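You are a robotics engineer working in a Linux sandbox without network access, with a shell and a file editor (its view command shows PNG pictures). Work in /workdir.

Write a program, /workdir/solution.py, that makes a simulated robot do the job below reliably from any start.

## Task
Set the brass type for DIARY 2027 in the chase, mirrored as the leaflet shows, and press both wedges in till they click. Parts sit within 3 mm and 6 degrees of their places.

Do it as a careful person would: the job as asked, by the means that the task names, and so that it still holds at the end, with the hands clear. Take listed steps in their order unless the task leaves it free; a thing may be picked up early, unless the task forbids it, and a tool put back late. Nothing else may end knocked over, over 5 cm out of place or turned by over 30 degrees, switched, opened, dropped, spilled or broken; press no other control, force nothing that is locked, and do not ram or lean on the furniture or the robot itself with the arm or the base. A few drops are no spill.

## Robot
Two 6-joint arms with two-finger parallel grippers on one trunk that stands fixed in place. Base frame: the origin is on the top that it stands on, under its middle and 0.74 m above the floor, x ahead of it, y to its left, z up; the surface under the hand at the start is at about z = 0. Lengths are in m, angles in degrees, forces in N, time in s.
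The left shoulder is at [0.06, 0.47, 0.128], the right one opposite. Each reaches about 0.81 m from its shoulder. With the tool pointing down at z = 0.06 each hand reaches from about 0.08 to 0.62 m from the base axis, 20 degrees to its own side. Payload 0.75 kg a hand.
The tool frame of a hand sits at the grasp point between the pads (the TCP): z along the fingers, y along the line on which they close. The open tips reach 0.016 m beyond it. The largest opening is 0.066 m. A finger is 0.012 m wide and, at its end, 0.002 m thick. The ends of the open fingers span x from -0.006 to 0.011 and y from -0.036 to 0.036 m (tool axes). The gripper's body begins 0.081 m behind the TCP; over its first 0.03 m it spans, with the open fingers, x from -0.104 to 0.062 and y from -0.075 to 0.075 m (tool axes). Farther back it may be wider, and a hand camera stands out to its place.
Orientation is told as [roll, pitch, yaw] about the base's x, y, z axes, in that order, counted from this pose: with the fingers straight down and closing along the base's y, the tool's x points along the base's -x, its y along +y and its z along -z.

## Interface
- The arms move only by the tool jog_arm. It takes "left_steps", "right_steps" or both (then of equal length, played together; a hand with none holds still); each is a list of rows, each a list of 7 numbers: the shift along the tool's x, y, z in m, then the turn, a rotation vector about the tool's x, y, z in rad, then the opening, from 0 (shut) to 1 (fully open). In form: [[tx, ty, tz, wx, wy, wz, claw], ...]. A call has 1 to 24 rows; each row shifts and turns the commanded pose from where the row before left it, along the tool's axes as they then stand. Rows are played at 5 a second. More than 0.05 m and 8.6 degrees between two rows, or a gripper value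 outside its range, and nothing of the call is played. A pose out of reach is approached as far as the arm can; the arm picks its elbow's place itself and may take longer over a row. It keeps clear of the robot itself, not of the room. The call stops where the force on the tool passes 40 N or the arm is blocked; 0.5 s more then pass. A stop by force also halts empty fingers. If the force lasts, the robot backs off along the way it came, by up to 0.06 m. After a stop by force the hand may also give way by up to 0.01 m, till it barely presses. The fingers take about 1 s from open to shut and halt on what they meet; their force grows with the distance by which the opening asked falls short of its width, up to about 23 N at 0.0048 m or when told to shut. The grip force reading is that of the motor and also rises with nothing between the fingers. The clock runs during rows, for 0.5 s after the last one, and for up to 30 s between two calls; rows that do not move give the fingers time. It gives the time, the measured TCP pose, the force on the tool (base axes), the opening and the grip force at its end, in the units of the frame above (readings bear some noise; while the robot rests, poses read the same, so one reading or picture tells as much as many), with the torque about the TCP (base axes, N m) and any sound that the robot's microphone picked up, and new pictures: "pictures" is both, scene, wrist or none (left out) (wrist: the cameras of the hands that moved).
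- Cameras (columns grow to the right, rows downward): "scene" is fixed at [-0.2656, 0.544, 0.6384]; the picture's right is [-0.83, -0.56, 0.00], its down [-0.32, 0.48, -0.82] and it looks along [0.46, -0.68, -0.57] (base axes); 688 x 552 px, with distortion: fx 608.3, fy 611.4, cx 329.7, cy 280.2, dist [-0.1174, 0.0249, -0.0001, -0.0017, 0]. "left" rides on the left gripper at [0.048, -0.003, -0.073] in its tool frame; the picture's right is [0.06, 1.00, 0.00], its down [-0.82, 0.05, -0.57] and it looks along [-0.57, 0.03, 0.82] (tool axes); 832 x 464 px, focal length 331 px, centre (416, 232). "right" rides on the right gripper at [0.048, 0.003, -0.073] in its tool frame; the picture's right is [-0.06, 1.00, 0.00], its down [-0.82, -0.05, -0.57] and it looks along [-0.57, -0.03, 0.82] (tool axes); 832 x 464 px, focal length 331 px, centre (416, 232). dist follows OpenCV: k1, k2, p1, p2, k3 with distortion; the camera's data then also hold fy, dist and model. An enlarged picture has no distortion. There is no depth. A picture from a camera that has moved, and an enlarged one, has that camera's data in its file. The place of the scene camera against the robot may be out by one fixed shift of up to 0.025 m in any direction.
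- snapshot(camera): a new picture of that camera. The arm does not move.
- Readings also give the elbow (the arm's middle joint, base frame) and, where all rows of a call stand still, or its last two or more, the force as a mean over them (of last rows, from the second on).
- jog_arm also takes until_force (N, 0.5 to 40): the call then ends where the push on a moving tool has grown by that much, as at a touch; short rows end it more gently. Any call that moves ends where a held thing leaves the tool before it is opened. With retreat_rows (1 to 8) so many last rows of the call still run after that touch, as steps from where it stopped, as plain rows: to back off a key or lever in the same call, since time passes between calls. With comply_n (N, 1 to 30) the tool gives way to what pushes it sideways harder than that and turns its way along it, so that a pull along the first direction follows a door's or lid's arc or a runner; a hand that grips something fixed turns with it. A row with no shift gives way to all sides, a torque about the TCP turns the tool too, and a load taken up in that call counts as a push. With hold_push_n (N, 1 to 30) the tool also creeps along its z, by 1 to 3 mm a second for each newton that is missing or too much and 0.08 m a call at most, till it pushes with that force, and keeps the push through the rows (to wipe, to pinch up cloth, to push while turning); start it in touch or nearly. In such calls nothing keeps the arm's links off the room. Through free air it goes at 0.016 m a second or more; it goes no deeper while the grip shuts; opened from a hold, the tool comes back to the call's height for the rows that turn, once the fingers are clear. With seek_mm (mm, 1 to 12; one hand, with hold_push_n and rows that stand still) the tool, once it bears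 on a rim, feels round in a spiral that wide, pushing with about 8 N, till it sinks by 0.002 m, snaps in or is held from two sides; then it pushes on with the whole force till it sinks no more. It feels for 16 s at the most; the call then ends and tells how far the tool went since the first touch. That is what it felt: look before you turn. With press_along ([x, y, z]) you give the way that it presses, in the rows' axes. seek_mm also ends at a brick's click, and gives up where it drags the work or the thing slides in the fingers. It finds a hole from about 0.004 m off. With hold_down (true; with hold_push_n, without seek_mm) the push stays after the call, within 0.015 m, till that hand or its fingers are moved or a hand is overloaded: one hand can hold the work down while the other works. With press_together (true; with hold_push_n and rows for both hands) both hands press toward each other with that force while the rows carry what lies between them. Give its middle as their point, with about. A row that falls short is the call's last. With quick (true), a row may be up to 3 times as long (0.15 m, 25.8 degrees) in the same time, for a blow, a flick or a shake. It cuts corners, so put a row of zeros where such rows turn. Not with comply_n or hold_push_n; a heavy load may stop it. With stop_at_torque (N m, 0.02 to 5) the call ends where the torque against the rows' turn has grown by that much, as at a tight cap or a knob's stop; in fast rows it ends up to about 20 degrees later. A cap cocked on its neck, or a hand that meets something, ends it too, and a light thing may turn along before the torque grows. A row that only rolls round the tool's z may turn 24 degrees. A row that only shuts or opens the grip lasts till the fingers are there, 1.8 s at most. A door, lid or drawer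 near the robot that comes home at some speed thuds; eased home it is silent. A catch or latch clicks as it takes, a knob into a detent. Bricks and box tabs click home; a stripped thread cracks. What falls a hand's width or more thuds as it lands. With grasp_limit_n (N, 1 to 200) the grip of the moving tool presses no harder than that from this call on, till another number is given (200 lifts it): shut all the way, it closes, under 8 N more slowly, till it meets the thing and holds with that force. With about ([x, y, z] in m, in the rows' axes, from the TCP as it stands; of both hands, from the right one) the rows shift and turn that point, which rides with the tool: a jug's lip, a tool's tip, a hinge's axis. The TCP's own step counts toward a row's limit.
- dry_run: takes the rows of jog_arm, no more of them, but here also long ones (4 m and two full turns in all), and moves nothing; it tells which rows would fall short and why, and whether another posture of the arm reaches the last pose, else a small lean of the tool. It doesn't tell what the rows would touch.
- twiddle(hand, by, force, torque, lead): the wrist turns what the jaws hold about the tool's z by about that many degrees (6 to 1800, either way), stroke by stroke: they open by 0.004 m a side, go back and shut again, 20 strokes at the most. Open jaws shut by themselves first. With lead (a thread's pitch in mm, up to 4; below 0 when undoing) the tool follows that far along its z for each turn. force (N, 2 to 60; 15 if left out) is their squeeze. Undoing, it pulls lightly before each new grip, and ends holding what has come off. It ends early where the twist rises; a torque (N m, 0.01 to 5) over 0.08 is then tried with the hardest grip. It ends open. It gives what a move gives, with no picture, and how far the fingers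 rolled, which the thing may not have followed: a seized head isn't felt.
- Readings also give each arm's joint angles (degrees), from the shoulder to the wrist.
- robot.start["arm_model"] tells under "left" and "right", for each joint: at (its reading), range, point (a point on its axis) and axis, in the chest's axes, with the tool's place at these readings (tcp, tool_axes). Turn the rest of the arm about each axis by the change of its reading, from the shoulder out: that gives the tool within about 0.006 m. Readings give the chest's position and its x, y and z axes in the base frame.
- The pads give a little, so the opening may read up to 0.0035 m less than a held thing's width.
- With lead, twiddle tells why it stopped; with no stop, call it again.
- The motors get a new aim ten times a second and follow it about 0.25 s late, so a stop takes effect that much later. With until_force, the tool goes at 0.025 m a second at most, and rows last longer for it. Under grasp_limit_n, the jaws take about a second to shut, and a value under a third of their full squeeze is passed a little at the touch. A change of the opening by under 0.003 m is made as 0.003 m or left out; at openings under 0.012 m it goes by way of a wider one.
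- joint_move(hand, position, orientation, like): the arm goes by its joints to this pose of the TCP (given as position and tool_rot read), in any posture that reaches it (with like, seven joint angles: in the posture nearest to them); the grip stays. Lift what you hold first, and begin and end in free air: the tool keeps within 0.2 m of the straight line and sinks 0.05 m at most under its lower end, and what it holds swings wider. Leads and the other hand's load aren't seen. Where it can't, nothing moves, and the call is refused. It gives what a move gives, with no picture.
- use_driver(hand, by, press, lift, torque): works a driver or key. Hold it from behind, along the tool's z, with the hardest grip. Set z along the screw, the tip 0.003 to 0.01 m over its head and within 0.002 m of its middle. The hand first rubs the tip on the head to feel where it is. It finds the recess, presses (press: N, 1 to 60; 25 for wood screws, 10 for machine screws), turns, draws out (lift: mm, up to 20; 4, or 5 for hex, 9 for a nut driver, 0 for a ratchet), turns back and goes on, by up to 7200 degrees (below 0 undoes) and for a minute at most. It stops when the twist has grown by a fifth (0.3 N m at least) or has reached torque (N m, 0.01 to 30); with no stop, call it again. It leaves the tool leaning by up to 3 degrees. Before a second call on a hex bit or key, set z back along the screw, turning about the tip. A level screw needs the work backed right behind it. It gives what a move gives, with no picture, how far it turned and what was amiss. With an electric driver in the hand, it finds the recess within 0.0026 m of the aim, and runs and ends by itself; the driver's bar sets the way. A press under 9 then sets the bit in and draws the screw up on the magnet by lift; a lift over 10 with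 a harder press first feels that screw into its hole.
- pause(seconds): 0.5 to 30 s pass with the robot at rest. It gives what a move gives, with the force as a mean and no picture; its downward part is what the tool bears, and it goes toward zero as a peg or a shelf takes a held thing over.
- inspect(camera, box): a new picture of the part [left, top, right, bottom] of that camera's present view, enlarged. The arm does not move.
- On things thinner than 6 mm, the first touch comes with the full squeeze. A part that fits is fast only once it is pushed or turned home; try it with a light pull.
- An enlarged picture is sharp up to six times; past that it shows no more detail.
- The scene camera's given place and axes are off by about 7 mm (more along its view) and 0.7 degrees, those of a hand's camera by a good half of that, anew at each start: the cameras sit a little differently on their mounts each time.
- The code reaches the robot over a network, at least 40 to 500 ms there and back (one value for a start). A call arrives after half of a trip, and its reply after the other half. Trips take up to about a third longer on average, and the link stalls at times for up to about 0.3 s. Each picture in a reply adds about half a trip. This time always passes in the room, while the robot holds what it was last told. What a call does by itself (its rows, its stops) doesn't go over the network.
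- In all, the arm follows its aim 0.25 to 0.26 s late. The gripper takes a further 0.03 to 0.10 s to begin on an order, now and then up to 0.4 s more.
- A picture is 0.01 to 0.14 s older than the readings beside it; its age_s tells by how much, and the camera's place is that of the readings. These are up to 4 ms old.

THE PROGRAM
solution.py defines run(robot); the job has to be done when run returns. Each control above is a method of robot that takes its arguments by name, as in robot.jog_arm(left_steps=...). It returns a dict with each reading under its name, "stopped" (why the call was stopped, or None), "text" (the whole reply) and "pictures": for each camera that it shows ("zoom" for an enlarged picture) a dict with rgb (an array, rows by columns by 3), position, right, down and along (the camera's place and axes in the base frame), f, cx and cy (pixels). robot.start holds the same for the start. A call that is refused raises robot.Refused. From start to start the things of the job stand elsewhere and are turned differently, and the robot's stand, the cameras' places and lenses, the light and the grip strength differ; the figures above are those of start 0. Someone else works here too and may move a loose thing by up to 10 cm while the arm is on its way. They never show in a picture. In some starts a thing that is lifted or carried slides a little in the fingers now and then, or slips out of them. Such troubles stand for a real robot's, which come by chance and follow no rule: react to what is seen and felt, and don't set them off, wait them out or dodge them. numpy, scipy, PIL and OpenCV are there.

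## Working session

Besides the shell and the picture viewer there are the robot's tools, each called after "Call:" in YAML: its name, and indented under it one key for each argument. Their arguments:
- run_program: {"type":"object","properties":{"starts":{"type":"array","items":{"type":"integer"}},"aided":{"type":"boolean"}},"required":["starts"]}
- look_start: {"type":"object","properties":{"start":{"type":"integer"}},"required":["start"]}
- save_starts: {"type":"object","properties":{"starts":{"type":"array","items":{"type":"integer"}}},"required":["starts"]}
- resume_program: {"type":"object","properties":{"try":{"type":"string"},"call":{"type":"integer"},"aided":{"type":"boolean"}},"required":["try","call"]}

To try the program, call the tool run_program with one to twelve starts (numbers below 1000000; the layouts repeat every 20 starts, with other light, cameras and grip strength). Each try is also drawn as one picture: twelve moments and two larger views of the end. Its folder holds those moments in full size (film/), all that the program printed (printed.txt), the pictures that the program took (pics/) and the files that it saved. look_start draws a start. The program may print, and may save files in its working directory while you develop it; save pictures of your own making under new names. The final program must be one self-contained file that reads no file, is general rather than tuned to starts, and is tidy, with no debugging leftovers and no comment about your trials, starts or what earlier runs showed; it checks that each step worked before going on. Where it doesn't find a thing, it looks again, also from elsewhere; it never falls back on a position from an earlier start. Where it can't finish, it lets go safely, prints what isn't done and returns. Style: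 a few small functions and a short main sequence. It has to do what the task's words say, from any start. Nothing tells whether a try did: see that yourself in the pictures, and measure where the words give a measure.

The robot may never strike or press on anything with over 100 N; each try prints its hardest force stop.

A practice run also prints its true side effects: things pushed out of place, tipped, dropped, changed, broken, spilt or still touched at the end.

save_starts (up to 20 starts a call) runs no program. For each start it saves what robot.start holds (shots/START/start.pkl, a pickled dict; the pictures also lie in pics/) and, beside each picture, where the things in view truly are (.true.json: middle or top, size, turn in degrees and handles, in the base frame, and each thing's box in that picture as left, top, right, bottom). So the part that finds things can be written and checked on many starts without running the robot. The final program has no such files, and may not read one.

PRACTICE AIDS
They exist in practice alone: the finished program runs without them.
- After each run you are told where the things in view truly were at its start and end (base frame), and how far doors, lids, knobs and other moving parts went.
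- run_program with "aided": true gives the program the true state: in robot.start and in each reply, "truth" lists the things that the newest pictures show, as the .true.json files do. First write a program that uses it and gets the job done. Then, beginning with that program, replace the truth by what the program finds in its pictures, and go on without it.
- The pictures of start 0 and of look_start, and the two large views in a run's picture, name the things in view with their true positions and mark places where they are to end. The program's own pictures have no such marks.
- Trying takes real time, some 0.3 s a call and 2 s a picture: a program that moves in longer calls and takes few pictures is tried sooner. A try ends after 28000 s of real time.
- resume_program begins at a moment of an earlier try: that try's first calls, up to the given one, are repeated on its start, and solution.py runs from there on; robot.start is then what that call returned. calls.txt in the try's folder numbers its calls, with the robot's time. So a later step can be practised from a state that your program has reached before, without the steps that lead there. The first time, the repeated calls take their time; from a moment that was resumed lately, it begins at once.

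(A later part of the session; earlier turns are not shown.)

```bash
cd /workdir; for f in parts/85* parts/90* dev/logging.inc; do echo "#### $f"; cat $f; done
```

```text
#### parts/85_handle.py


# ---------------------------------------------------------------- taking pieces and putting them down

AHEAD = (416, 135)


def carried(arm):
    return arm.grip() @ arm.in_hand


def holding(arm):
    """Tells whether the fingers stand as far apart as the held piece is wide."""
    return abs(arm.width + MM - span(arm.held.name, inverse(arm.in_hand))) < 3.5 * MM


def see_held(bench, arm, view):
    """Measures how the held piece sits between the fingers; a slide is believed only where it fits clearly better."""
    def fit(reach, along, about):
        axes = np.kron(np.eye(2), arm.mount[:3, :3])
        prior = axes.T @ np.diag(1 / np.array([along, 0.4 * MM, along, DEG, about, DEG]) ** 2) @ axes
        return fit_shape(view, SHAPES[arm.held.name], inverse(arm.mount) @ arm.in_hand, reach, prior, boxes, 100)

    boxes = surroundings(bench, view, piece_at(arm.held.name, carried(arm), 0))
    steady, slid = fit(2.5 * MM, 0.7 * MM, 0.6 * DEG), fit(9 * MM, 4 * MM, 10 * DEG)
    best = slid if slid.score > 1.15 * steady.score else steady
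    note("   held", view.number, round(steady.score, 2), round(slid.score, 2), round(best.seen), np.round(step_between(arm.in_hand, arm.mount @ best.pose) * U, 1), arm.width)
    if best.score < 0.22 or not holding(arm):
        raise Trouble(f"the {arm.held.name} is not seen between the fingers")
    arm.in_hand = arm.mount @ best.pose


def come_down_on(bench, arm, piece, grip):
    """Takes a last look at a piece and brings the open fingers round it."""
    arm.open(span(piece.name, grip) + 13 * MM)
    bench.travel(arm, arm.solve(piece.pose @ grip @ shift(z=-HOVER)))
    view = close_up(arm, piece.pose[:3, 3])
    found = polish(bench, view, piece, surroundings(bench, view, piece))
    note("   hover", view.number, round(found.merit, 2), np.round(step_between(piece.pose, found.pose) * U, 1))
    moved, turned = gap_between(piece.pose, found.pose)
    if found.merit < 0.27 or moved > 8 * MM or turned > 12 * DEG:
        raise Trouble(f"the {piece.name} does not lie as it did")
    piece.pose = found.pose
    arm.settle(piece.pose @ grip @ shift(z=-18 * MM), 1 * MM)
    arm.settle(piece.pose @ grip, 0.6 * MM)


def pick(bench, arm, piece, grip):
    come_down_on(bench, arm, piece, grip)
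    in_hand = pose(inverse(grip)[:3, :3], apply(inverse(arm.grip()), piece.pose[:3, 3]) * [1, 0, 1])
    arm.open(0)
    arm.held, arm.in_hand = piece, in_hand
    bench.loose = [other for other in bench.loose if other is not piece]
    note("   gripped", arm.width, np.round(step_between(inverse(grip), in_hand) * U, 1))
    squeeze = span(piece.name, grip) - arm.width
    if not holding(arm):
        bench.loose.append(let_go(arm))
        raise Trouble(f"the fingers did not close on the {piece.name}")
    if piece.name != "quad":
        bench.squeezes.append(squeeze)
    elif abs(squeeze - np.median(bench.squeezes) - 0.35 * MM) > 0.6 * MM:
        bench.loose.append(let_go(arm))
        piece.pose, piece.known = piece.pose @ turn(Z, 90 * DEG), abs(squeeze) < 2.5 * MM and abs(grip[2, 1]) < 0.5
        raise Trouble("the quad's width shows that it lies the other way round")
    arm.slide(shift(z=HOVER) @ arm.grip())
    see_held(bench, arm, arm.look(2, AHEAD))


def let_go(arm):
    """Opens the fingers and backs off; gives the piece, with the pose in which it was left."""
    piece, piece.pose = arm.held, carried(arm)
    arm.held = None
    arm.open(max(arm.width + MM, span(piece.name, inverse(arm.in_hand))) + 13 * MM)
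    arm.slide(arm.grip() @ shift(z=-HOVER))
    return piece


def put_down(bench, arm, place):
    bench.travel(arm, arm.solve(shift(z=HOVER) @ place @ inverse(arm.in_hand)))
    with contextlib.suppress(Trouble):
        see_held(bench, arm, arm.look(2, AHEAD))
    for height, tolerance in ((12 * MM, 1 * MM), (2.5 * MM, 0.5 * MM)):
        arm.settle(shift(z=height) @ place @ inverse(arm.in_hand), tolerance)
    arm.slide(shift(z=-2.7 * MM) @ arm.grip(), free=False)
    bench.loose.append(let_go(arm))


# ---------------------------------------------------------------- setting pieces in the chase

def see_chase(bench, arm, view, unsure):
    """Measures from close by where the chase lies; tells whether enough of it was seen."""
    blocks = bench.pieces() + ([block(carried(arm), SHAPES[arm.held.name].half)] if arm.held else [])
    fit = fit_shape(view, SHAPES["chase"], inverse(view.camera) @ level(bench.chase), 2 * unsure + MM,
                    doubt(view, unsure, 0.8 * MM, 0.3 * DEG, unsure / 0.07), occluders(view, blocks), 80)
    note("   chase", view.number, round(fit.score, 2), round(fit.seen), np.round(step_between(bench.chase, view.camera @ fit.pose) * U, 2))
    seen = fit.score > 0.25 and fit.seen > 15
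    if seen:
        bench.chase = view.camera @ fit.pose
    return seen


def sight(bench, arm, zoom=2, unsure=0.7 * MM):
    view = arm.look(zoom, AHEAD)
    see_held(bench, arm, view)
    return see_chase(bench, arm, view, unsure)


def misplacement(bench, arm, place):
    """How far the held piece is from a pose in the chase's frame."""
    error = step_between(place, inverse(bench.chase) @ carried(arm))
    note("   error", np.round(error * U, 2), arm.force)
    return error


def line_up(bench, arm, place):
    """Brings the held piece, by sight, to just above the rim over a pose in the chase's frame."""
    def grip_at(height):
        grip = bench.chase @ shift(z=height) @ place @ inverse(arm.in_hand)
        if leeway(arm.solve(grip)) < 0:
            raise Trouble(f"the {arm.held.name} has turned too far in the fingers")
        return grip

    bench.travel(arm, arm.solve(grip_at(48 * MM)))
    seen = sight(bench, arm, 1.6, 3 * MM)
    arm.settle(grip_at(25 * MM), 0.6 * MM)
    if not (sight(bench, arm, 2, 1 * MM if seen else 3 * MM) or seen):
        raise Trouble("the chase is not where it was")
    arm.settle(grip_at(17 * MM), 0.4 * MM)
    for _ in range(6):
        arm.settle(grip_at(POISED), 0.2 * MM)
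        sight(bench, arm)
        error = misplacement(bench, arm, shift(z=POISED) @ place)
        if np.all(np.abs(error) < [0.8 * MM, 0.35 * MM, 1.2 * MM, DEG, 1.5 * DEG, 0.8 * DEG]):
            break


def lower(bench, arm, place, height):
    """Lowers the held piece into the slot till it is at a height over its floor; tells whether it went in."""
    start, drop = arm.grip(), misplacement(bench, arm, place)[2] - height
    for part in (0.45, 0.8, 1):
        arm.slide(shift(z=-part * drop) @ start, 3 * MM, free=False)
    sight(bench, arm)
    error = misplacement(bench, arm, shift(z=height) @ place)
    return error[2] < 4 * MM and abs(error[1]) < 2.5 * MM and norm(error[3:]) < 12 * DEG


def insert(bench, arm, seat, room):
    """Lowers the held piece a little short of its seat, farther at each attempt, and slides it home."""
    wedge = arm.held.name == "wedge"
    for gap in (0, 1.5 * MM, 2.5 * MM) if wedge else room + np.array([1.8, 3.5, 7]) * MM:
        line_up(bench, arm, shift(-gap) @ seat)
        if lower(bench, arm, shift(-gap) @ seat, 3 * MM if wedge else 1 * MM):
            break
        arm.slide(shift(z=HOVER) @ arm.grip(), free=False)
    else:
        raise Trouble(f"the {arm.held.name} does not go into its slot")
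    if not wedge:
        way = 0.8 * MM - misplacement(bench, arm, seat)[0]
        arm.settle(shift(*bench.chase[:3, 0] * way) @ arm.grip(), 0.7 * MM, 2, 1 * MM)
        note("   slid", round(way * 1e3, 1), np.round(misplacement(bench, arm, seat)[0] * 1e3, 1))
    piece = let_go(arm)
    bench.loose.append(piece)
    confirm(bench, arm, piece, seat)


def confirm(bench, arm, piece, seat):
    """Looks at a piece that was just set, and counts it as placed if it sits in its seat."""
    view, before = arm.look(1.8, AHEAD), bench.chase
    see_chase(bench, arm, view, 2 * MM)
    place = bench.chase @ inverse(before) @ piece.pose
    boxes = surroundings(bench, view, piece)
    found = max((polish(bench, view, piece_at(piece.name, guess, 0), boxes, 3)
                 for guess in (bench.chase @ seat, place, place @ turn(Z, np.pi))), key=lambda fit: fit.evidence)
    piece.pose, piece.known = found.pose, found.merit > 0.3
    error = min((step_between(seat @ twin, inverse(bench.chase) @ found.pose) for twin in SHAPES[piece.name].twins), key=norm)
    note("   placed", view.number, piece.name, round(found.merit, 2), np.round(error * U, 1))
    if not piece.known or np.any(np.abs(error[:3]) > 4 * MM) or norm(error[3:]) > 10 * DEG:
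        bench.dropped = True
        raise Trouble(f"the {piece.name} does not sit in its place")
    piece.pose = shift(min(error[0], 0)) @ seat
    bench.loose = [other for other in bench.loose if other is not piece]
    bench.placed.append(piece)


def lock(bench):
    """Presses the wedge that was set last down with shut fingers, harder and harder till it clicks."""
    top = shift(*bench.placed[-1].pose[:3, 3] + Z * SHAPES["wedge"].half[2])
    grips = np.array([top @ turn(Z, yaw * DEG) @ turn(X, roll * DEG) @ turn(Y, pitch * DEG) @ pose(DOWN)
                      for yaw in range(0, 360, 15) for roll in (-8, 0, 8) for pitch in (-16, -8, 0, 8, 16)])
    costs = np.array([effort(arm, bench.chase @ grips) + blindness(arm, grips) for arm in bench.arms])
    side, k = np.unravel_index(costs.argmin(), costs.shape)
    arm, clicks = bench.arms[side], bench.arms[side].clicks
    arm.open(0)
    for height in (HOVER, 12 * MM):
        bench.travel(arm, arm.solve(shift(z=height) @ bench.chase @ grips[k]))
        if not see_chase(bench, arm, arm.look(1.6, AHEAD), 2 * MM):
            raise Trouble("the chase is not where it was")
    grip = bench.chase @ grips[k]
    arm.settle(shift(z=6 * MM) @ grip, 0.5 * MM)
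    arm.slide(grip, 2 * MM, free=False)
    for force in range(4, 45, 4):
        grip[2, 3] = arm.grip()[2, 3]
        arm.push(grip, -force * Z)
        note("   press", force, np.round(step_between(bench.chase @ grips[k], arm.grip()) * U, 1), arm.force, arm.clicks)
        if arm.clicks > clicks or norm(arm.force) > 34:
            break
    arm.push(grip, 0.1 * Z)
    arm.slide(shift(z=HOVER) @ grip, free=False)
    if arm.clicks == clicks:
        raise Trouble("a wedge did not click")
#### parts/90_main.py


# ---------------------------------------------------------------- the job

LINES = {SLOT_SIDE: ("D", "I", "A", "R", "Y"), -SLOT_SIDE: ("2", "0", "2", "7", "quad")}


def candidates(bench, name, tried):
    """The loose pieces that may be the one named, the likeliest first."""
    named = sorted((piece for piece in bench.loose if piece.name == name),
                   key=lambda piece: norm(piece.pose[:3, 3] - bench.chase[:3, 3]) - piece.merit)
    unread = [piece for piece in bench.loose if piece.name == "brass" and name in FACES]
    return [piece for piece in named + unread if not any(together(piece, other) for other in tried)]


def find(bench, name):
    """Gives a loose piece of this name, just measured; looks round again for one that is not where it was."""
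    for piece in bench.loose:
        if piece.known and piece.name == name:
            piece.known = False
            return piece
    tried = []
    for pattern in (None, dict(across=(0.27,)), dict(distance=0.33, across=(0.12, 0.42))):
        if pattern:
            survey(bench, name == "quad", **pattern)
        while candidates(bench, name, tried):
            guess = candidates(bench, name, tried)[0]
            arm = approach(bench, guess.pose[:3, 3])
            if arm:
                take_stock(bench, [arm.look(1.6)])
            for piece in candidates(bench, name, tried):
                if arm and together(piece, guess) and examine(bench, arm, piece, name):
                    return piece
            tried.append(guess)
            bench.loose = [piece for piece in bench.loose if piece is not guess or name != "quad"]
    raise Trouble(f"the {name} can't be found")


def next_seat(bench, name, line):
    """Where a piece belongs, in the chase's frame, and how far its neighbour stands short of its own seat."""
    half = SHAPES[name].half
    row = [piece for piece in bench.placed if piece.pose[1, 3] * line > 0]
    end = SLOT_END - sum(2 * SHAPES[piece.name].half[0] for piece in row)
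    room = end - row[-1].pose[0, 3] + SHAPES[row[-1].name].half[0] if row else 0
    return shift(0.3 * MM - SLOT_END + half[0] if name == "wedge" else end - half[0], line, SLOT_FLOOR + half[2]), room


def set_piece(bench, name, line):
    """Brings a piece to its seat, by way of the table where no one grip serves for both."""
    seat, room = next_seat(bench, name, line)
    for _ in range(4):
        piece = find(bench, name)
        move = plan(bench, piece, seat)
        note(name, move.arm.name, show(piece.pose), "stop" if move.seat is None else "seat", np.round((piece.pose @ move.grip)[:3, 2], 2), round(move.arm.reply["time_s"]))
        pick(bench, move.arm, piece, move.grip)
        if move.seat is not None:
            return insert(bench, move.arm, move.seat, room)
        put_down(bench, move.arm, move.stop)
    raise Trouble(f"no grip brings the {name} to its seat")


def free_hand(bench):
    """Lifts the working hand clear and puts back what it holds, or notes where that has fallen."""
    arm = bench.busy
    if not arm.synced:
        arm.sync()
    spot = arm.grip()[:3, 3]
    if spot[2] < 60 * MM:
        arm.slide(shift(z=HOVER) @ arm.grip(), free=False)
    if arm.held and holding(arm):
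        put_down(bench, arm, arm.held.pose)
    elif arm.held:
        bench.loose.append(piece_at(arm.held.name, shift(*spot[:2], bench.floor(spot) + 12 * MM), 2))
        arm.held, bench.dropped = None, True
    arm.open(FULL_OPENING)


def persist(bench, step, *details):
    """Does a step; after a trouble it frees the hand, finds the chase again and starts the step afresh."""
    for attempt in range(7):
        try:
            if attempt and bench.busy:
                free_hand(bench)
                view, fit = first_sighting(bench, bench.busy)
                bench.chase = level(view.camera @ fit.pose)
            return step(bench, *details)
        except Trouble as trouble:
            note("TROUBLE", trouble, round(bench.arms[0].reply["time_s"]), round(bench.arms[1].reply["time_s"]))
            print("Trouble:", trouble)
    raise Trouble("the same step went wrong too often")


def withdraw(bench):
    with contextlib.suppress(Trouble):
        free_hand(bench)
    with contextlib.suppress(Trouble):
        bench.park(bench.busy)


def run(robot):
    bench = Bench(robot)
    todo = [("find the chase", calibrate), ("look round the table", survey)]
    todo += [(f"set the {name}", set_piece, name, line) for line, names in LINES.items() for name in names]
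    for which, line in zip(("upper", "lower"), LINES):
        todo += [(f"set the {which} wedge", set_piece, "wedge", line), (f"press the {which} wedge", lock)]
    try:
        while todo:
            persist(bench, *todo[0][1:])
            todo.pop(0)
    except Trouble:
        print("Not done:", ", ".join(step[0] for step in todo))
    if bench.busy:
        withdraw(bench)
#### dev/logging.inc
import pickle,time,traceback,sys
LOG=[]; MOVES=[]; TAG=['']; NOTES=open('notes.txt','w')
np.set_printoptions(suppress=True,linewidth=200)
U=np.repeat([1e3,1/DEG],3)
def show(T): return np.round(np.r_[T[:3,3]*1e3,Rotation.from_matrix(T[:3,:3]).as_euler('xyz',degrees=True)],1)
import warnings; warnings.filterwarnings('ignore',message='Gimbal')
def note(*a): print(*a,file=NOTES,flush=True)
BENCH=[]
_init=Bench.__init__
def init(self,robot): _init(self,robot); BENCH.append(self)
Bench.__init__=init
def chain():
    f=sys._getframe(2); out=[]
    while f and f.f_code.co_name!='run': out.append(f.f_code.co_name); f=f.f_back
    return out
_look=Arm.look
def look(self,*a,**k):
    v=_look(self,*a,**k); v.number=len(LOG); b=BENCH[0]; c=chain()
    LOG.append(dict(tag='survey' if 'survey_views' in c else 'tour' if 'tour_chase' in c else c[0],chain=c,h=self.name,pic=dict(rgb=cv2.imencode('.jpg',v.rgb,[1,95,cv2.IMWRITE_JPEG_SAMPLING_FACTOR,cv2.IMWRITE_JPEG_SAMPLING_FACTOR_444])[1],f=v.f,cx=v.centre[0]+.5,cy=v.centre[1]+.5),joints=v.joints,width=v.width,mount=self.mount,offsets=self.offsets.copy(),tip=self.tip,time=self.reply['time_s'],
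        chase=b.chase,held=self.held and self.held.name,in_hand=getattr(self,'in_hand',None),placed=[(p.name,p.pose) for p in b.placed],loose=[(p.name,p.pose) for p in b.loose]))
    return v
Arm.look=look
_play=Arm.play
def play(self,*a,**k):
    try: return _play(self,*a,**k)
    finally:
        r=self.reply
        MOVES.append(dict(h=self.name,opening=self.opening,chain=chain(),command=self.command.copy(),joints=self.joints.copy(),grip=self.grip(),force=self.force,torque=r[self.name+'_ft_torque'],width=self.width,gf=r[self.name+'_grasp_force'],time=r['time_s'],stopped=r['stopped'],lag=self.lag.copy(),pic=len(LOG),extra={k:v for k,v in r.items() if not k.startswith(('left','right','chest','pictures','text','time','stopped'))}))
        odd=[l for l in r['text'].splitlines() if not l.startswith(('left','right','chest','time'))]
        if odd and odd!=getattr(self,'odd',None): note('   TEXT',round(r['time_s']),odd)
        self.odd=odd
Arm.play=play
def dump(**k):
    with open('log.pkl','wb') as f: pickle.dump(LOG+[dict(tag='end',moves=MOVES,**k)],f)
_run=run
def run(robot):
    try: _run(robot)
    except Exception: traceback.print_exc(file=NOTES); print(traceback.format_exc()[-600:])
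    finally:
        b=BENCH[0]; NOTES.flush(); dump(chase=b.chase,trays=b.trays,leaflet=b.leaflet,placed=[(p.name,p.pose) for p in b.placed])
        print('placed',len(b.placed),'clicks',[a.clicks for a in b.arms])
```

```bash
cd /workdir; ls runs; ls runs/013_start26; grep -n -B8 -A3 TROUBLE runs/013_start26/notes.txt | cut -c1-170 | head -120
```

```text
005_start3
006_start17
006_start2
006_start3
006_start8
007_start10
008_start10
008_start17
008_start2
008_start8
009_start0
009_start1
009_start10
009_start12
009_start17
009_start18
009_start2
009_start6
009_start8
010_start17
010_start18
010_start2
010_start6
010_start8
011_start0
011_start18
011_start9
012_start9
013_start22
013_start26
013_start36
013_start37
014_start2
015_start2
016_start36
017_start36
calls.txt
film
film.png
log.pkl
notes.txt
pics
printed.txt
solution.py
152-   slid 4.6 0.1
153-   chase 85 0.44 100 [ 0.04  0.61 -0.54  0.03  0.01  0.2 ]
154-   placed 85 R 0.63 [-0.3  0.2  0.2 -0.1 -0.   0.1]
155-   examine Y 87 [34.] [0.5] [265.9 438.6  11.7   0.1  -0.1 -87.7]
156-Y left [265.9 438.6  11.7   0.1  -0.1 -87.7] seat [ 0. -0. -1.] 712
157-   hover 88 0.55 [-0.1 -0.2 -0.1  0.3 -0.1 -0. ]
158-   gripped 0.0245 [-0.2  0.   0.5  0.   0.   0. ]
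159-   TEXT 735 ['stopped in row 7 (left hand): the held thing left the tool; the commanded pose is now the measured one']
160:TROUBLE the left arm was stopped: stopped in row 7 (left hand): the held thing left the tool; the commanded pose is now the measured one 735 208
161-   examine Y 91 [35.6] [0.58] [267.5 438.2  11.6   0.    0.  -84.3]
162-Y left [267.5 438.2  11.6   0.    0.  -84.3] seat [ 0.  0. -1.] 757
163-   hover 92 0.54 [-0.  -0.2  0.1  0.2 -0.1  0.1]
--
345-wedge right [356.6 -85.8   6.  -60.6  89.7  70.2] seat [ 0.42 -0.48 -0.77] 1385
346-   hover 168 0.57 [ 0.  -0.6  0.4 -0.2 -0.1 -0.1]
347-   gripped 0.0238 [-0.4 -0.  -0.8  0.  -0.  -0. ]
348-   held 169 0.4 0.4 36 [-0.4  0.  -0.2  0.1  0.2 -0. ] 0.0238
349-   held 170 0.65 0.66 36 [ 0.  -0.  -0.1 -0.2 -0.3  0.1] 0.0238
350-   chase 170 0.5 11 [ 0.41  0.81  0.43  0.05 -0.06 -0.04]
351-   held 171 0.65 0.65 36 [-0.   0.   0.1 -0.1  0.  -0.1] 0.0238
352-   chase 171 0.46 11 [ 0.21  0.24  0.28  0.04 -0.05 -0.05]
353:TROUBLE the chase is not where it was 1271 1425
354-   held 172 0.41 0.42 36 [-0.   0.   0.1  0.   0.2 -0.1] 0.0238
355-   examine wedge 175 [22.8  9.9  9.8  9.7  6.8] [0.46 0.31 0.36 0.36 0.32] [205.5  84.3   6.5 -65.2  89.9 115.2]
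356-wedge left [205.5  84.3   6.5 -65.2  89.9 115.2] seat [ 0.77  0.01 -0.64] 1475
--
394-wedge right [ 356.7  -85.8    6.2   64.6   89.7 -165. ] seat [ 0.41 -0.49 -0.77] 1616
395-   hover 192 0.67 [-0.1 -0.6  0.4 -0.2 -0.9  0.1]
396-   gripped 0.0238 [ 0.5 -0.   0.9  0.  -0.  -0. ]
397-   held 193 0.39 0.41 36 [ 0.  -0.   0.1  0.   0.4  0.2] 0.0238
398-   held 194 0.67 0.67 36 [ 0.1 -0.  -0.1  0.1 -0.  -0.1] 0.0238
399-   chase 194 0.25 16 [-0.84  1.16 -0.53  0.2   0.03 -0.28]
400-   held 195 0.65 0.65 36 [ 0. -0. -0.  0.  0. -0.] 0.0238
401-   chase 195 0.34 12 [-1.04  0.98 -0.63  0.2   0.05 -0.14]
402:TROUBLE the chase is not where it was 1608 1663
403-   held 196 0.42 0.44 35 [-0.   0.   0.1  0.1  0.2 -0. ] 0.0238
404-   examine wedge 199 [21.2  9.4  8.9  6.8  6.7] [0.49 0.36 0.35 0.32 0.31] [ 356.6  -85.2    6.9 -135.2   89.8   -4.8]
405-wedge right [ 356.6  -85.2    6.9 -135.2   89.8   -4.8] seat [ 0.42 -0.49 -0.76] 1702
406-   hover 200 0.67 [-0.2 -0.4 -0.3 -0.1 -0.2  0.1]
407-   gripped 0.0238 [ 1.  -0.  -0.4  0.  -0.  -0. ]
408-   held 201 0.43 0.44 35 [-1.2 -0.   0.  -0.   0.4  0.2] 0.0238
409-   held 202 0.54 0.55 35 [-0.1 -0.   0.2 -0.1  0.2 -0. ] 0.0238
410-   chase 202 0.3 11 [-0.88  0.94 -0.04 -0.    0.   -0.29]
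411-   held 203 0.68 0.69 35 [ 0.   0.  -0.1 -0.  -0.2 -0.1] 0.0238
412-   chase 203 0.35 13 [-0.73  1.   -0.05  0.    0.02 -0.21]
413:TROUBLE the chase is not where it was 1608 1748
414-   held 204 0.42 0.43 35 [-0.   0.   0.1  0.2  0.2 -0.1] 0.0238
415-   examine wedge 207 [22.7 11.3  8.5  6.7  6.6] [0.51 0.36 0.31 0.32 0.31] [ 356.8  -85.7    6.6 -123.3   89.8    7.2]
416-wedge right [ 356.8  -85.7    6.6 -123.3   89.8    7.2] seat [ 0.42 -0.49 -0.76] 1784
```

```bash
cd /workdir; grep -n -A16 "def settle" dev/parts_v1/50_arm.py; cat dev/load.py dev/w.py dev/mkstate.py; cat dev/t17.py
```

```text
94:    def settle(self, goal, tolerance=0.5 * MM, tries=6):
95-        """Slides to a pose and corrects what the joints' friction leaves over."""
96-        for _ in range(tries):
97-            self.slide(goal)
98-            step = step_between(self.grip(), goal)
99-            if norm(step * [1, 1, 0.5, 0.015, 0.015, 0.02]) < tolerance:
100-                break
101-
102-    def open(self, opening):
103-        if opening != self.opening:
104-            self.opening = opening
105-            self.play([], still=2)
106-
107-    def look(self, zoom=1, middle=(416, 116)):
108-        if zoom == 1:
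109-            picture = self.robot.snapshot(camera=self.name)["pictures"][self.name]
110-        else:
import glob,pickle,sys,time
import warnings; warnings.filterwarnings('ignore',message='Gimbal')
for f in sorted(glob.glob('/workdir/parts/*.py')):
    exec(compile(open(f).read(),f,'exec'))
sys.path[:0]=['/workdir/dev','/workdir']
from an4 import sheet
np.set_printoptions(suppress=True,linewidth=200)
def camread(p):
    u,_,vt=np.linalg.svd(np.c_[p['right'],p['down'],p['along']]); return pose(u@vt,p['position'])
def overlay(v,shape,T,im=None,col=(0,255,0),k=2,boxes=()):
    if im is None: im=cv2.resize(v.rgb,None,fx=k,fy=k,interpolation=cv2.INTER_CUBIC)
    P,t,c,w=visible_edges(v,shape,T,boxes)
    a=(v.pixel(P)-.3*t+.5)*k-.5; b=(v.pixel(P)+.3*t+.5)*k-.5
    for p,q in zip(a,b): cv2.line(im,tuple(np.int32(p*16).tolist()),tuple(np.int32(q*16).tolist()),col,1,cv2.LINE_AA,4)
    return im
def loadlog(fn):
    L=pickle.load(open(fn,'rb'))
    for l in L:
        if 'pic' in l and l['pic']['rgb'].ndim<3: l['pic']['rgb']=cv2.imdecode(l['pic']['rgb'],1)
    return L
class FakeRobot:
    def __init__(s,k): s.start=pickle.load(open(f'/workdir/shots/{k%20}/start.pkl','rb'))
def views_of(L,arms):
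    V=[]
    for l in L:
        if 'pic' not in l: continue
        a=arms[l['h']]; v=View(l['pic'],np.eye(4)); v.arm,v.joints,v.width,v.tag,v.l=a,l['joints'],l['width'],l['tag'],l; v.number=len(V); a.orient(v); V.append(v)
    return V
U=np.repeat([1e3,1/DEG],3)
def show(T): return np.round(np.r_[T[:3,3]*1e3,Rotation.from_matrix(T[:3,:3]).as_euler('xyz',degrees=True)],1)
def bench_of(run):
    k=int(run.rsplit('start',1)[1]); L=loadlog(run+'/log.pkl'); b=Bench(FakeRobot(k)); arms={a.name:a for a in b.arms}
    for l in L:
        if 'pic' in l: a=arms[l['h']]; a.mount,a.offsets,a.tip=l['mount'],l['offsets'],l['tip']
    b.chase=L[-1].get('chase'); return b,views_of(L,arms),L[-1]
NAMES={'nought':'0','two':'2','seven':'7','six':'6','quad':'quad','wedge':'wedge'}
def short(t):
    w=t['name'].split()[-1]; return NAMES.get(w,w.upper() if len(w)==1 else None)
def note(*a): print(*a)
ROWS=(("D","I","A","R","Y","wedge"),("2","0","2","7","quad","wedge"))
def rawlog(run): return pickle.load(open(f'/workdir/runs/{run}/log.pkl','rb'))
def at(run,L,n):
    """bench and view as they were at look n"""
    l=dict(L[n]); l['pic']=dict(l['pic']); l['pic']['rgb']=cv2.imdecode(l['pic']['rgb'],1) if l['pic']['rgb'].ndim<3 else l['pic']['rgb']
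    b=Bench(FakeRobot(0)); arms={a.name:a for a in b.arms}; b.unseen=[]; b.trays=L[-1]['trays']; b.leaflet=L[-1]['leaflet']
    for x in L[:n+1]: a=arms[x['h']]; a.mount,a.offsets,a.tip,a.joints,a.width=x['mount'],x['offsets'],x['tip'],x['joints'],x['width']
    v=views_of([l],arms)[0]; v.number=n; b.busy=a; b.chase=l['chase']
    b.placed=[piece_at(m,T,1) for m,T in l['placed']]; b.loose=[piece_at(m,T,1) for m,T in l['loose']]
    if l['held']: a.held,a.in_hand=piece_at(l['held'],np.eye(4),1),l['in_hand']
    return b,a,v
# usage: w.py cols scale run:n,n ...  (overlays held piece, chase and loose pieces as known after the look)
exec(open('/workdir/dev/load.py').read())
ims=[]
for spec in sys.argv[3:]:
    run,ns=spec.split(':'); L=rawlog(run)
    for n in map(int,ns.split(',')):
        b,a,v=at(run,L,n); l=L[n]
        nx=L[n+1] if 'pic' in L[n+1] else l
        im=v.rgb.copy(); ch=nx['chase']; boxes=[(inverse(v.camera)@ch@T,-SHAPES[m].half,SHAPES[m].half) for m,T in l['placed']]
        if l['held']:
            T=inverse(a.mount)@(nx['in_hand'] if nx['held'] else l['in_hand']); overlay(v,SHAPES[l['held']],T,im,(0,255,255),1); boxes.append((T,-SHAPES[l['held']].half,SHAPES[l['held']].half))
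        for m,T in nx['loose']:
            if m!='brass': overlay(v,SHAPES[m],inverse(v.camera)@T,im,(255,0,255),1)
        overlay(v,SHAPES['chase'],inverse(v.camera)@ch,im,(0,255,0),1,boxes)
        cv2.putText(im,f"{run[-2:]} {n} {l['chain'][:2][-1]}",(5,24),0,.8,(255,255,255),2); ims.append(im)
sheet(ims,int(sys.argv[1]),'pics/a.png',float(sys.argv[2]))
# usage: mkstate.py run picnumber  -> dev/state.inc (restore(robot) gives the bench as it was at that look), prints the call number
import sys,pickle,base64,numpy as np
exec(open('/workdir/dev/load.py').read())
run,n=sys.argv[1],int(sys.argv[2]); L=pickle.load(open(f'runs/{run}/log.pkl','rb')); l=L[n]; end=L[-1]
arms={}
for x in L[:n+1]:
    arms[x['h']]=dict(mount=x['mount'],offsets=x['offsets'],tip=x['tip'])
for m in end['moves']:
    if m['pic']<=n: arms[m['h']].update(lag=m['lag'],command=m['command'],opening=m.get('opening'))
S=dict(arms=arms,h=l['h'],chase=l['chase'],placed=l['placed'],loose=l['loose'],held=l['held'],in_hand=l['in_hand'],trays=end['trays'],leaflet=[(b.pose,b.half) for b in end['leaflet']])
def plain(x):
    if isinstance(x,np.ndarray): return x.tolist()
    if isinstance(x,dict): return {k:plain(v) for k,v in x.items()}
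    if isinstance(x,(list,tuple)): return [plain(v) for v in x]
    return str(x) if isinstance(x,str) else x
open('dev/state.inc','w').write('STATE='+repr(plain(S))+'''
def restore(robot):
    S=STATE; A=np.array
    start=dict(robot.start); start['pictures']={h:robot.snapshot(camera=h)['pictures'][h] for h in ('left','right')}
    b=Bench(SimpleNamespace(start=start)); b.robot=robot; b.unseen=[]
    for a in b.arms:
        a.robot=robot; s=S['arms'][a.name]
        for k in ('mount','offsets','tip','lag','command'): setattr(a,k,A(s[k]))
        a.synced=True; a.opening=s['opening'] if s['opening'] is not None else a.width
        if a.name==S['h']:
            b.busy=a
            if S['held']: a.held=piece_at(S['held'],np.eye(4),1); a.in_hand=A(S['in_hand']); a.opening=0
    b.chase=A(S['chase']); b.trays=[A(t) for t in S['trays']]; b.leaflet=[block(A(p),h) for p,h in S['leaflet']]
    b.placed=[piece_at(n,A(p),1) for n,p in S['placed']]; b.loose=[piece_at(n,A(p),1) for n,p in S['loose']]
    return b
''')
calls=[x.split() for x in open(f'runs/{run}/calls.txt')]
print(l['chain'],l['time'],[c for c in calls if c[0].isdigit() and abs(float(c[1])-l['time'])<1.5])
exec(open('/workdir/dev/load.py').read())
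from lay import truth
import json
FOOT={0:(.4786,.014,5.7),1:(.4875,-.1,.9),2:(.512,.102,0),6:(.5695,-.008,-3.4),8:(.513,-.014,-4.6),10:(.4534,-.066,-4),12:(.5415,.116,-3.7),17:(.5146,-.034,4.3),18:(.542,-.032,-3.4)}
def true_bench(k):
    b=Bench(FakeRobot(k)); b.unseen=[]; T=truth(k); b.leaflet=[]
    for t in T:
        c=np.array(t['centre']); R=turn(Z,t['yaw']*DEG); n=short(t)
        if 'chase' in t['name']: b.chase=shift(*c[:2])@R
        elif 'galley' in t['name']: b.trays.append(shift(*c[:2])@R)
        elif 'leaflet' in t['name']: b.leaflet=leaflet_blocks(shift(*c[:2])@turn(Z,(t['yaw']+90)*DEG)@shift(-.095))
        else: b.loose.append(piece_at(n,shift(*c)@R@(turn(Y,-90*DEG) if t['tilt']>60 else np.eye(4)),1))
    if k in FOOT: b.leaflet=leaflet_blocks(shift(*FOOT[k][:2])@turn(Z,FOOT[k][2]*DEG))
    if not b.leaflet:
        xs=[p.pose[0,3] for p in b.loose if abs(p.pose[1,3])<.15]; b.leaflet=leaflet_blocks(shift(max(max(xs)+.045,.46)),.15)
    return b
if __name__=='__main__':
  for k in map(int,sys.argv[1:]):
    b=true_bench(k); out=[]; t0=time.time()
    order=[(r,i) for r in (0,1) for i in range(5)]+[(0,5),(1,5)]
    for r,i in order:
        name=ROWS[r][i]; x=.0545-sum(2*SHAPES[n].half[0] for n in ROWS[r][:i])-SHAPES[name].half[0]
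        seat=shift(x,.023*(1-2*r),.010+SHAPES[name].half[2])
        P=[p for p in b.loose if p.name==name]
        if not P: out.append(name+'?'); continue
        p=P[0]; s=name+':'
        for hop in range(4):
            try: m=plan(b,p,seat)
            except Trouble as e: s+='FAIL'; break
            ln=lambda T:round(np.degrees(np.arccos(np.clip(-(T@m.grip)[2,2],-1,1))))
            s+=f"{m.arm.name[0]}{ln(p.pose)}"
            if m.stop is None:
                s+=f"/{ln(b.chase@m.seat)}" if ln(b.chase@m.seat)!=ln(p.pose) else ''; break
            s+=f">({m.stop[0,3]:.2f},{m.stop[1,3]:.2f})"; p.pose=m.stop
        b.loose=[q for q in b.loose if q is not p]; p.pose=seat; b.placed.append(p); out.append(s)
    print(k,' '.join(out),round(time.time()-t0),'s',flush=True)
```

```bash
cd /workdir; sed -n 340,470p runs/013_start26/notes.txt | cut -c1-150; cat runs/013_start26/printed.txt | head -40; python dev/w.py 3 0.62 013_start26:170,171,194,195,202,203
```

```text
   error [ 1.7   0.63  0.41  0.65 -0.5   0.03] [ 2.9  5.5 -1.8]
   slid 2.5 1.7
   chase 165 0.45 86 [-0.16 -0.28 -0.03 -0.08 -0.01 -0.08]
   placed 165 quad 0.74 [ 1.3  0.8  2.3  3.6  3.2 -0.3]
   examine wedge 167 [26.2 11.3 11.3  9.   8.1] [0.49 0.35 0.32 0.39 0.33] [356.6 -85.8   6.  -60.6  89.7  70.2]
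wedge right [356.6 -85.8   6.  -60.6  89.7  70.2] seat [ 0.42 -0.48 -0.77] 1385
   hover 168 0.57 [ 0.  -0.6  0.4 -0.2 -0.1 -0.1]
   gripped 0.0238 [-0.4 -0.  -0.8  0.  -0.  -0. ]
   held 169 0.4 0.4 36 [-0.4  0.  -0.2  0.1  0.2 -0. ] 0.0238
   held 170 0.65 0.66 36 [ 0.  -0.  -0.1 -0.2 -0.3  0.1] 0.0238
   chase 170 0.5 11 [ 0.41  0.81  0.43  0.05 -0.06 -0.04]
   held 171 0.65 0.65 36 [-0.   0.   0.1 -0.1  0.  -0.1] 0.0238
   chase 171 0.46 11 [ 0.21  0.24  0.28  0.04 -0.05 -0.05]
TROUBLE the chase is not where it was 1271 1425
   held 172 0.41 0.42 36 [-0.   0.   0.1  0.   0.2 -0.1] 0.0238
   examine wedge 175 [22.8  9.9  9.8  9.7  6.8] [0.46 0.31 0.36 0.36 0.32] [205.5  84.3   6.5 -65.2  89.9 115.2]
wedge left [205.5  84.3   6.5 -65.2  89.9 115.2] seat [ 0.77  0.01 -0.64] 1475
   hover 176 0.58 [ 0.8 -0.2  0.7 -0.2 -0.3  0. ]
   gripped 0.0238 [-0.8  0.  -0.6  0.  -0.  -0. ]
   held 177 0.57 0.57 35 [-0.4  0.  -0.4  0.   0.1 -0. ] 0.0238
   held 178 0.58 0.63 34 [-0.2 -0.   0.4 -0.1 -0.3  0.1] 0.0238
   chase 178 0.38 28 [ 0.32  0.47 -0.14 -0.    0.03 -0.21]
   held 179 0.62 0.65 37 [-0.2  0.   0.3  0.  -0.3 -0.1] 0.0238
   chase 179 0.54 25 [ 0.35 -0.41  0.12  0.   -0.03 -0.12]
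   held 180 0.61 0.61 37 [-0.1  0.   0.1  0.1 -0.1 -0.1] 0.0238
   chase 180 0.55 28 [-0.3   0.36  0.01  0.05  0.01 -0.01]
   error [-1.   -0.36 -0.25  0.16 -0.18  0.3 ] [ 2.6 -4.2 -1.2]
   held 181 0.57 0.57 37 [ 0.  -0.   0.  -0.   0.1 -0. ] 0.0238
   chase 181 0.53 31 [ 0.1   0.02  0.19 -0.04 -0.02 -0.01]
   error [ 0.52  0.99 -1.16  0.4  -0.   -0.19] [ 2.8 -1.7  1.3]
   held 182 0.56 0.57 36 [-0.  -0.1 -0.2  0.1 -0.6 -0. ] 0.0238
   chase 182 0.57 29 [ 0.11  0.28 -0.14  0.    0.03  0.04]
   error [ 0.69  0.39  0.94 -0.01 -0.45 -0.02] [0.4 2.2 1.4]
   held 183 0.56 0.56 37 [-0.   0.1  0.2  0.   0.4 -0. ] 0.0238
   chase 183 0.58 28 [-0.1  -0.06 -0.09 -0.01 -0.   -0.03]
   error [0.06 1.63 0.32 0.42 0.39 0.07] [ 3.2 -4.3 -0.8]
   held 184 0.61 0.61 37 [ 0.   0.1 -0.   0.  -0.  -0. ] 0.0238
   chase 184 0.55 29 [-0.27  0.1  -0.11 -0.02  0.    0.  ]
   error [-0.27 -1.12 -0.05  0.12 -0.22  0.25] [-0.7  2.5  1.2]
   held 185 0.54 0.54 37 [ 0.  -0.   0.3  0.   0.6 -0. ] 0.0238
   chase 185 0.52 30 [ 0.25 -0.39  0.09 -0.01  0.    0.03]
   error [ 0.32 -0.14 -2.89 -0.11  0.63 -0.07] [-0.4  1.7  0.3]
   error [ 0.32 -0.14  9.11 -0.11  0.63 -0.07] [-0.4  1.7  0.3]
   held 186 0.56 0.56 27 [-0. -0. -0.  0.  0. -0.] 0.0238
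   chase 186 0.5 32 [-0.06  0.17  0.28  0.02 -0.05 -0.01]
   error [-0.31 -0.22  1.68 -0.09  0.91  0.01] [-0.3 -1.2  1.8]
   chase 187 0.45 62 [-0.16  0.14 -0.46 -0.08  0.19  0.1 ]
   placed 187 wedge 0.66 [-0.1  0.   0.7 -0.1  0.  -1.2]
   chase 188 0.44 64 [ 0.08  0.11  0.34  0.02 -0.13 -0.09]
   chase 189 0.41 65 [ 0.08 -0.48  0.44 -0.13 -0.06  0.07]
   press 4 [-0.4  0.7  1.3  0.1  0.2  0. ] [-0.41  0.22  8.46] 0
   TEXT 1596 ['heard: snap']
   press 8 [-0.1  0.7  0.4  0.1  0.1  0. ] [ 2.18 -3.12 16.45] 1
   examine wedge 191 [27.4  9.4  8.   6.7  6.5] [0.52 0.3  0.33 0.29 0.29] [ 356.7  -85.8    6.2   64.6   89.7 -165. ]
wedge right [ 356.7  -85.8    6.2   64.6   89.7 -165. ] seat [ 0.41 -0.49 -0.77] 1616
   hover 192 0.67 [-0.1 -0.6  0.4 -0.2 -0.9  0.1]
   gripped 0.0238 [ 0.5 -0.   0.9  0.  -0.  -0. ]
   held 193 0.39 0.41 36 [ 0.  -0.   0.1  0.   0.4  0.2] 0.0238
   held 194 0.67 0.67 36 [ 0.1 -0.  -0.1  0.1 -0.  -0.1] 0.0238
   chase 194 0.25 16 [-0.84  1.16 -0.53  0.2   0.03 -0.28]
   held 195 0.65 0.65 36 [ 0. -0. -0.  0.  0. -0.] 0.0238
   chase 195 0.34 12 [-1.04  0.98 -0.63  0.2   0.05 -0.14]
TROUBLE the chase is not where it was 1608 1663
   held 196 0.42 0.44 35 [-0.   0.   0.1  0.1  0.2 -0. ] 0.0238
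   examine wedge 199 [21.2  9.4  8.9  6.8  6.7] [0.49 0.36 0.35 0.32 0.31] [ 356.6  -85.2    6.9 -135.2   89.8   -4.8]
wedge right [ 356.6  -85.2    6.9 -135.2   89.8   -4.8] seat [ 0.42 -0.49 -0.76] 1702
   hover 200 0.67 [-0.2 -0.4 -0.3 -0.1 -0.2  0.1]
   gripped 0.0238 [ 1.  -0.  -0.4  0.  -0.  -0. ]
   held 201 0.43 0.44 35 [-1.2 -0.   0.  -0.   0.4  0.2] 0.0238
   held 202 0.54 0.55 35 [-0.1 -0.   0.2 -0.1  0.2 -0. ] 0.0238
   chase 202 0.3 11 [-0.88  0.94 -0.04 -0.    0.   -0.29]
   held 203 0.68 0.69 35 [ 0.   0.  -0.1 -0.  -0.2 -0.1] 0.0238
   chase 203 0.35 13 [-0.73  1.   -0.05  0.    0.02 -0.21]
TROUBLE the chase is not where it was 1608 1748
   held 204 0.42 0.43 35 [-0.   0.   0.1  0.2  0.2 -0.1] 0.0238
   examine wedge 207 [22.7 11.3  8.5  6.7  6.6] [0.51 0.36 0.31 0.32 0.31] [ 356.8  -85.7    6.6 -123.3   89.8    7.2]
wedge right [ 356.8  -85.7    6.6 -123.3   89.8    7.2] seat [ 0.42 -0.49 -0.76] 1784
   hover 208 0.65 [-0.4 -0.4 -0.2 -0.2 -0.2  0. ]
   gripped 0.0238 [ 0.2 -0.   0.   0.  -0.  -0. ]
   held 209 0.35 0.38 36 [-0.7 -0.  -0.6 -0.1  0.5  0.2] 0.0238
   held 210 0.06 0.69 36 [ 1.8  0.   2.4  0.1  1.8 -0.6] 0.0238
   chase 210 0.4 18 [ 0.07  1.43 -0.02  0.01  0.01 -0.42]
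   held 211 0.68 0.68 36 [-0.  -0.   0.1  0.   0.  -0. ] 0.0238
   chase 211 0.3 16 [-0.19 -0.19  0.26 -0.04 -0.04  0.05]
   held 212 0.66 0.66 36 [-0.  0.  0. -0. -0.  0.] 0.0238
   chase 212 0.29 18 [-0.1   0.19  0.07  0.01 -0.01  0.08]
   error [-1.1   0.31  1.92 -0.38  0.23 -0.6 ] [0.  0.9 0.7]
   held 213 0.67 0.67 26 [-0.  -0.  -0.1  0.1 -0.1  0. ] 0.0238
   chase 213 0.39 23 [ 0.18 -0.04 -0.96  0.13  0.16  0.07]
   error [ 0.87  1.04  0.33  0.22 -0.02 -0.05] [ 4.4  8.3 -1.2]
   held 214 0.67 0.67 36 [ 0.   0.   0.  -0.   0.1 -0. ] 0.0238
   chase 214 0.41 17 [ 0.25  0.11  0.24 -0.04 -0.04 -0.05]
   error [-0.18  0.84  1.25  0.06  0.08 -0.27] [ 1.   2.8 -1.5]
   held 215 0.67 0.69 26 [-0.   0.   0.  -0.1 -0.1  0. ] 0.0238
   chase 215 0.4 23 [-0.2  -0.18 -0.4   0.05  0.05 -0.03]
   error [ 0.65  0.8  -2.45  0.35 -0.31  0.01] [ 3.3  7.2 -0.8]
   held 216 0.68 0.62 26 [-0.   0.  -0.  -0.1 -0.1 -0. ] 0.0238
   chase 216 0.31 23 [-0.3  -0.12  0.52 -0.18 -0.09 -0.08]
   error [ 0.29 -0.01 -0.24 -0.19  0.06  0.  ] [ 0.2  0.5 -1.7]
   error [ 0.29 -0.01 11.76 -0.19  0.06  0.  ] [ 0.2  0.5 -1.7]
   held 217 0.7 0.69 25 [ 0.  -0.  -0.1  0.  -0.1  0. ] 0.0238
   chase 217 0.38 22 [ 0.06  0.38 -0.06  0.09  0.05  0.05]
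   error [ 0.28  0.13  2.2  -0.6  -0.18 -0.05] [1.  1.3 4.2]
   chase 218 0.29 56 [ 0.27 -0.12  0.14 -0.12  0.01 -0.15]
   placed 218 wedge 0.66 [-0.4 -0.   0.7 -0.1  0.   0.8]
   chase 219 0.52 51 [ 0.75 -0.69  0.03  0.06 -0.04  0.15]
   chase 220 0.48 45 [ 0.07 -0.16  0.2  -0.05 -0.06 -0.  ]
   press 4 [ 0.9 -0.5  1.3 -0.3 -0.2  0.1] [ 1.58 -1.28 14.02] 1
   press 8 [ 0.8 -0.4  1.3 -0.3 -0.2  0.1] [ 0.97 -1.87 16.98] 1
   TEXT 1916 ['heard: snap']
   press 12 [ 0.6  0.2  0.4 -0.2 -0.1  0.1] [ 1.93 -3.12 18.03] 2
Trouble: the left arm was stopped: stopped in row 7 (left hand): the held thing left the tool; the commanded pose is now the measured one
Trouble: the chase is not where it was
Trouble: the chase is not where it was
Trouble: the chase is not where it was
placed 12 clicks [2, 0]
```

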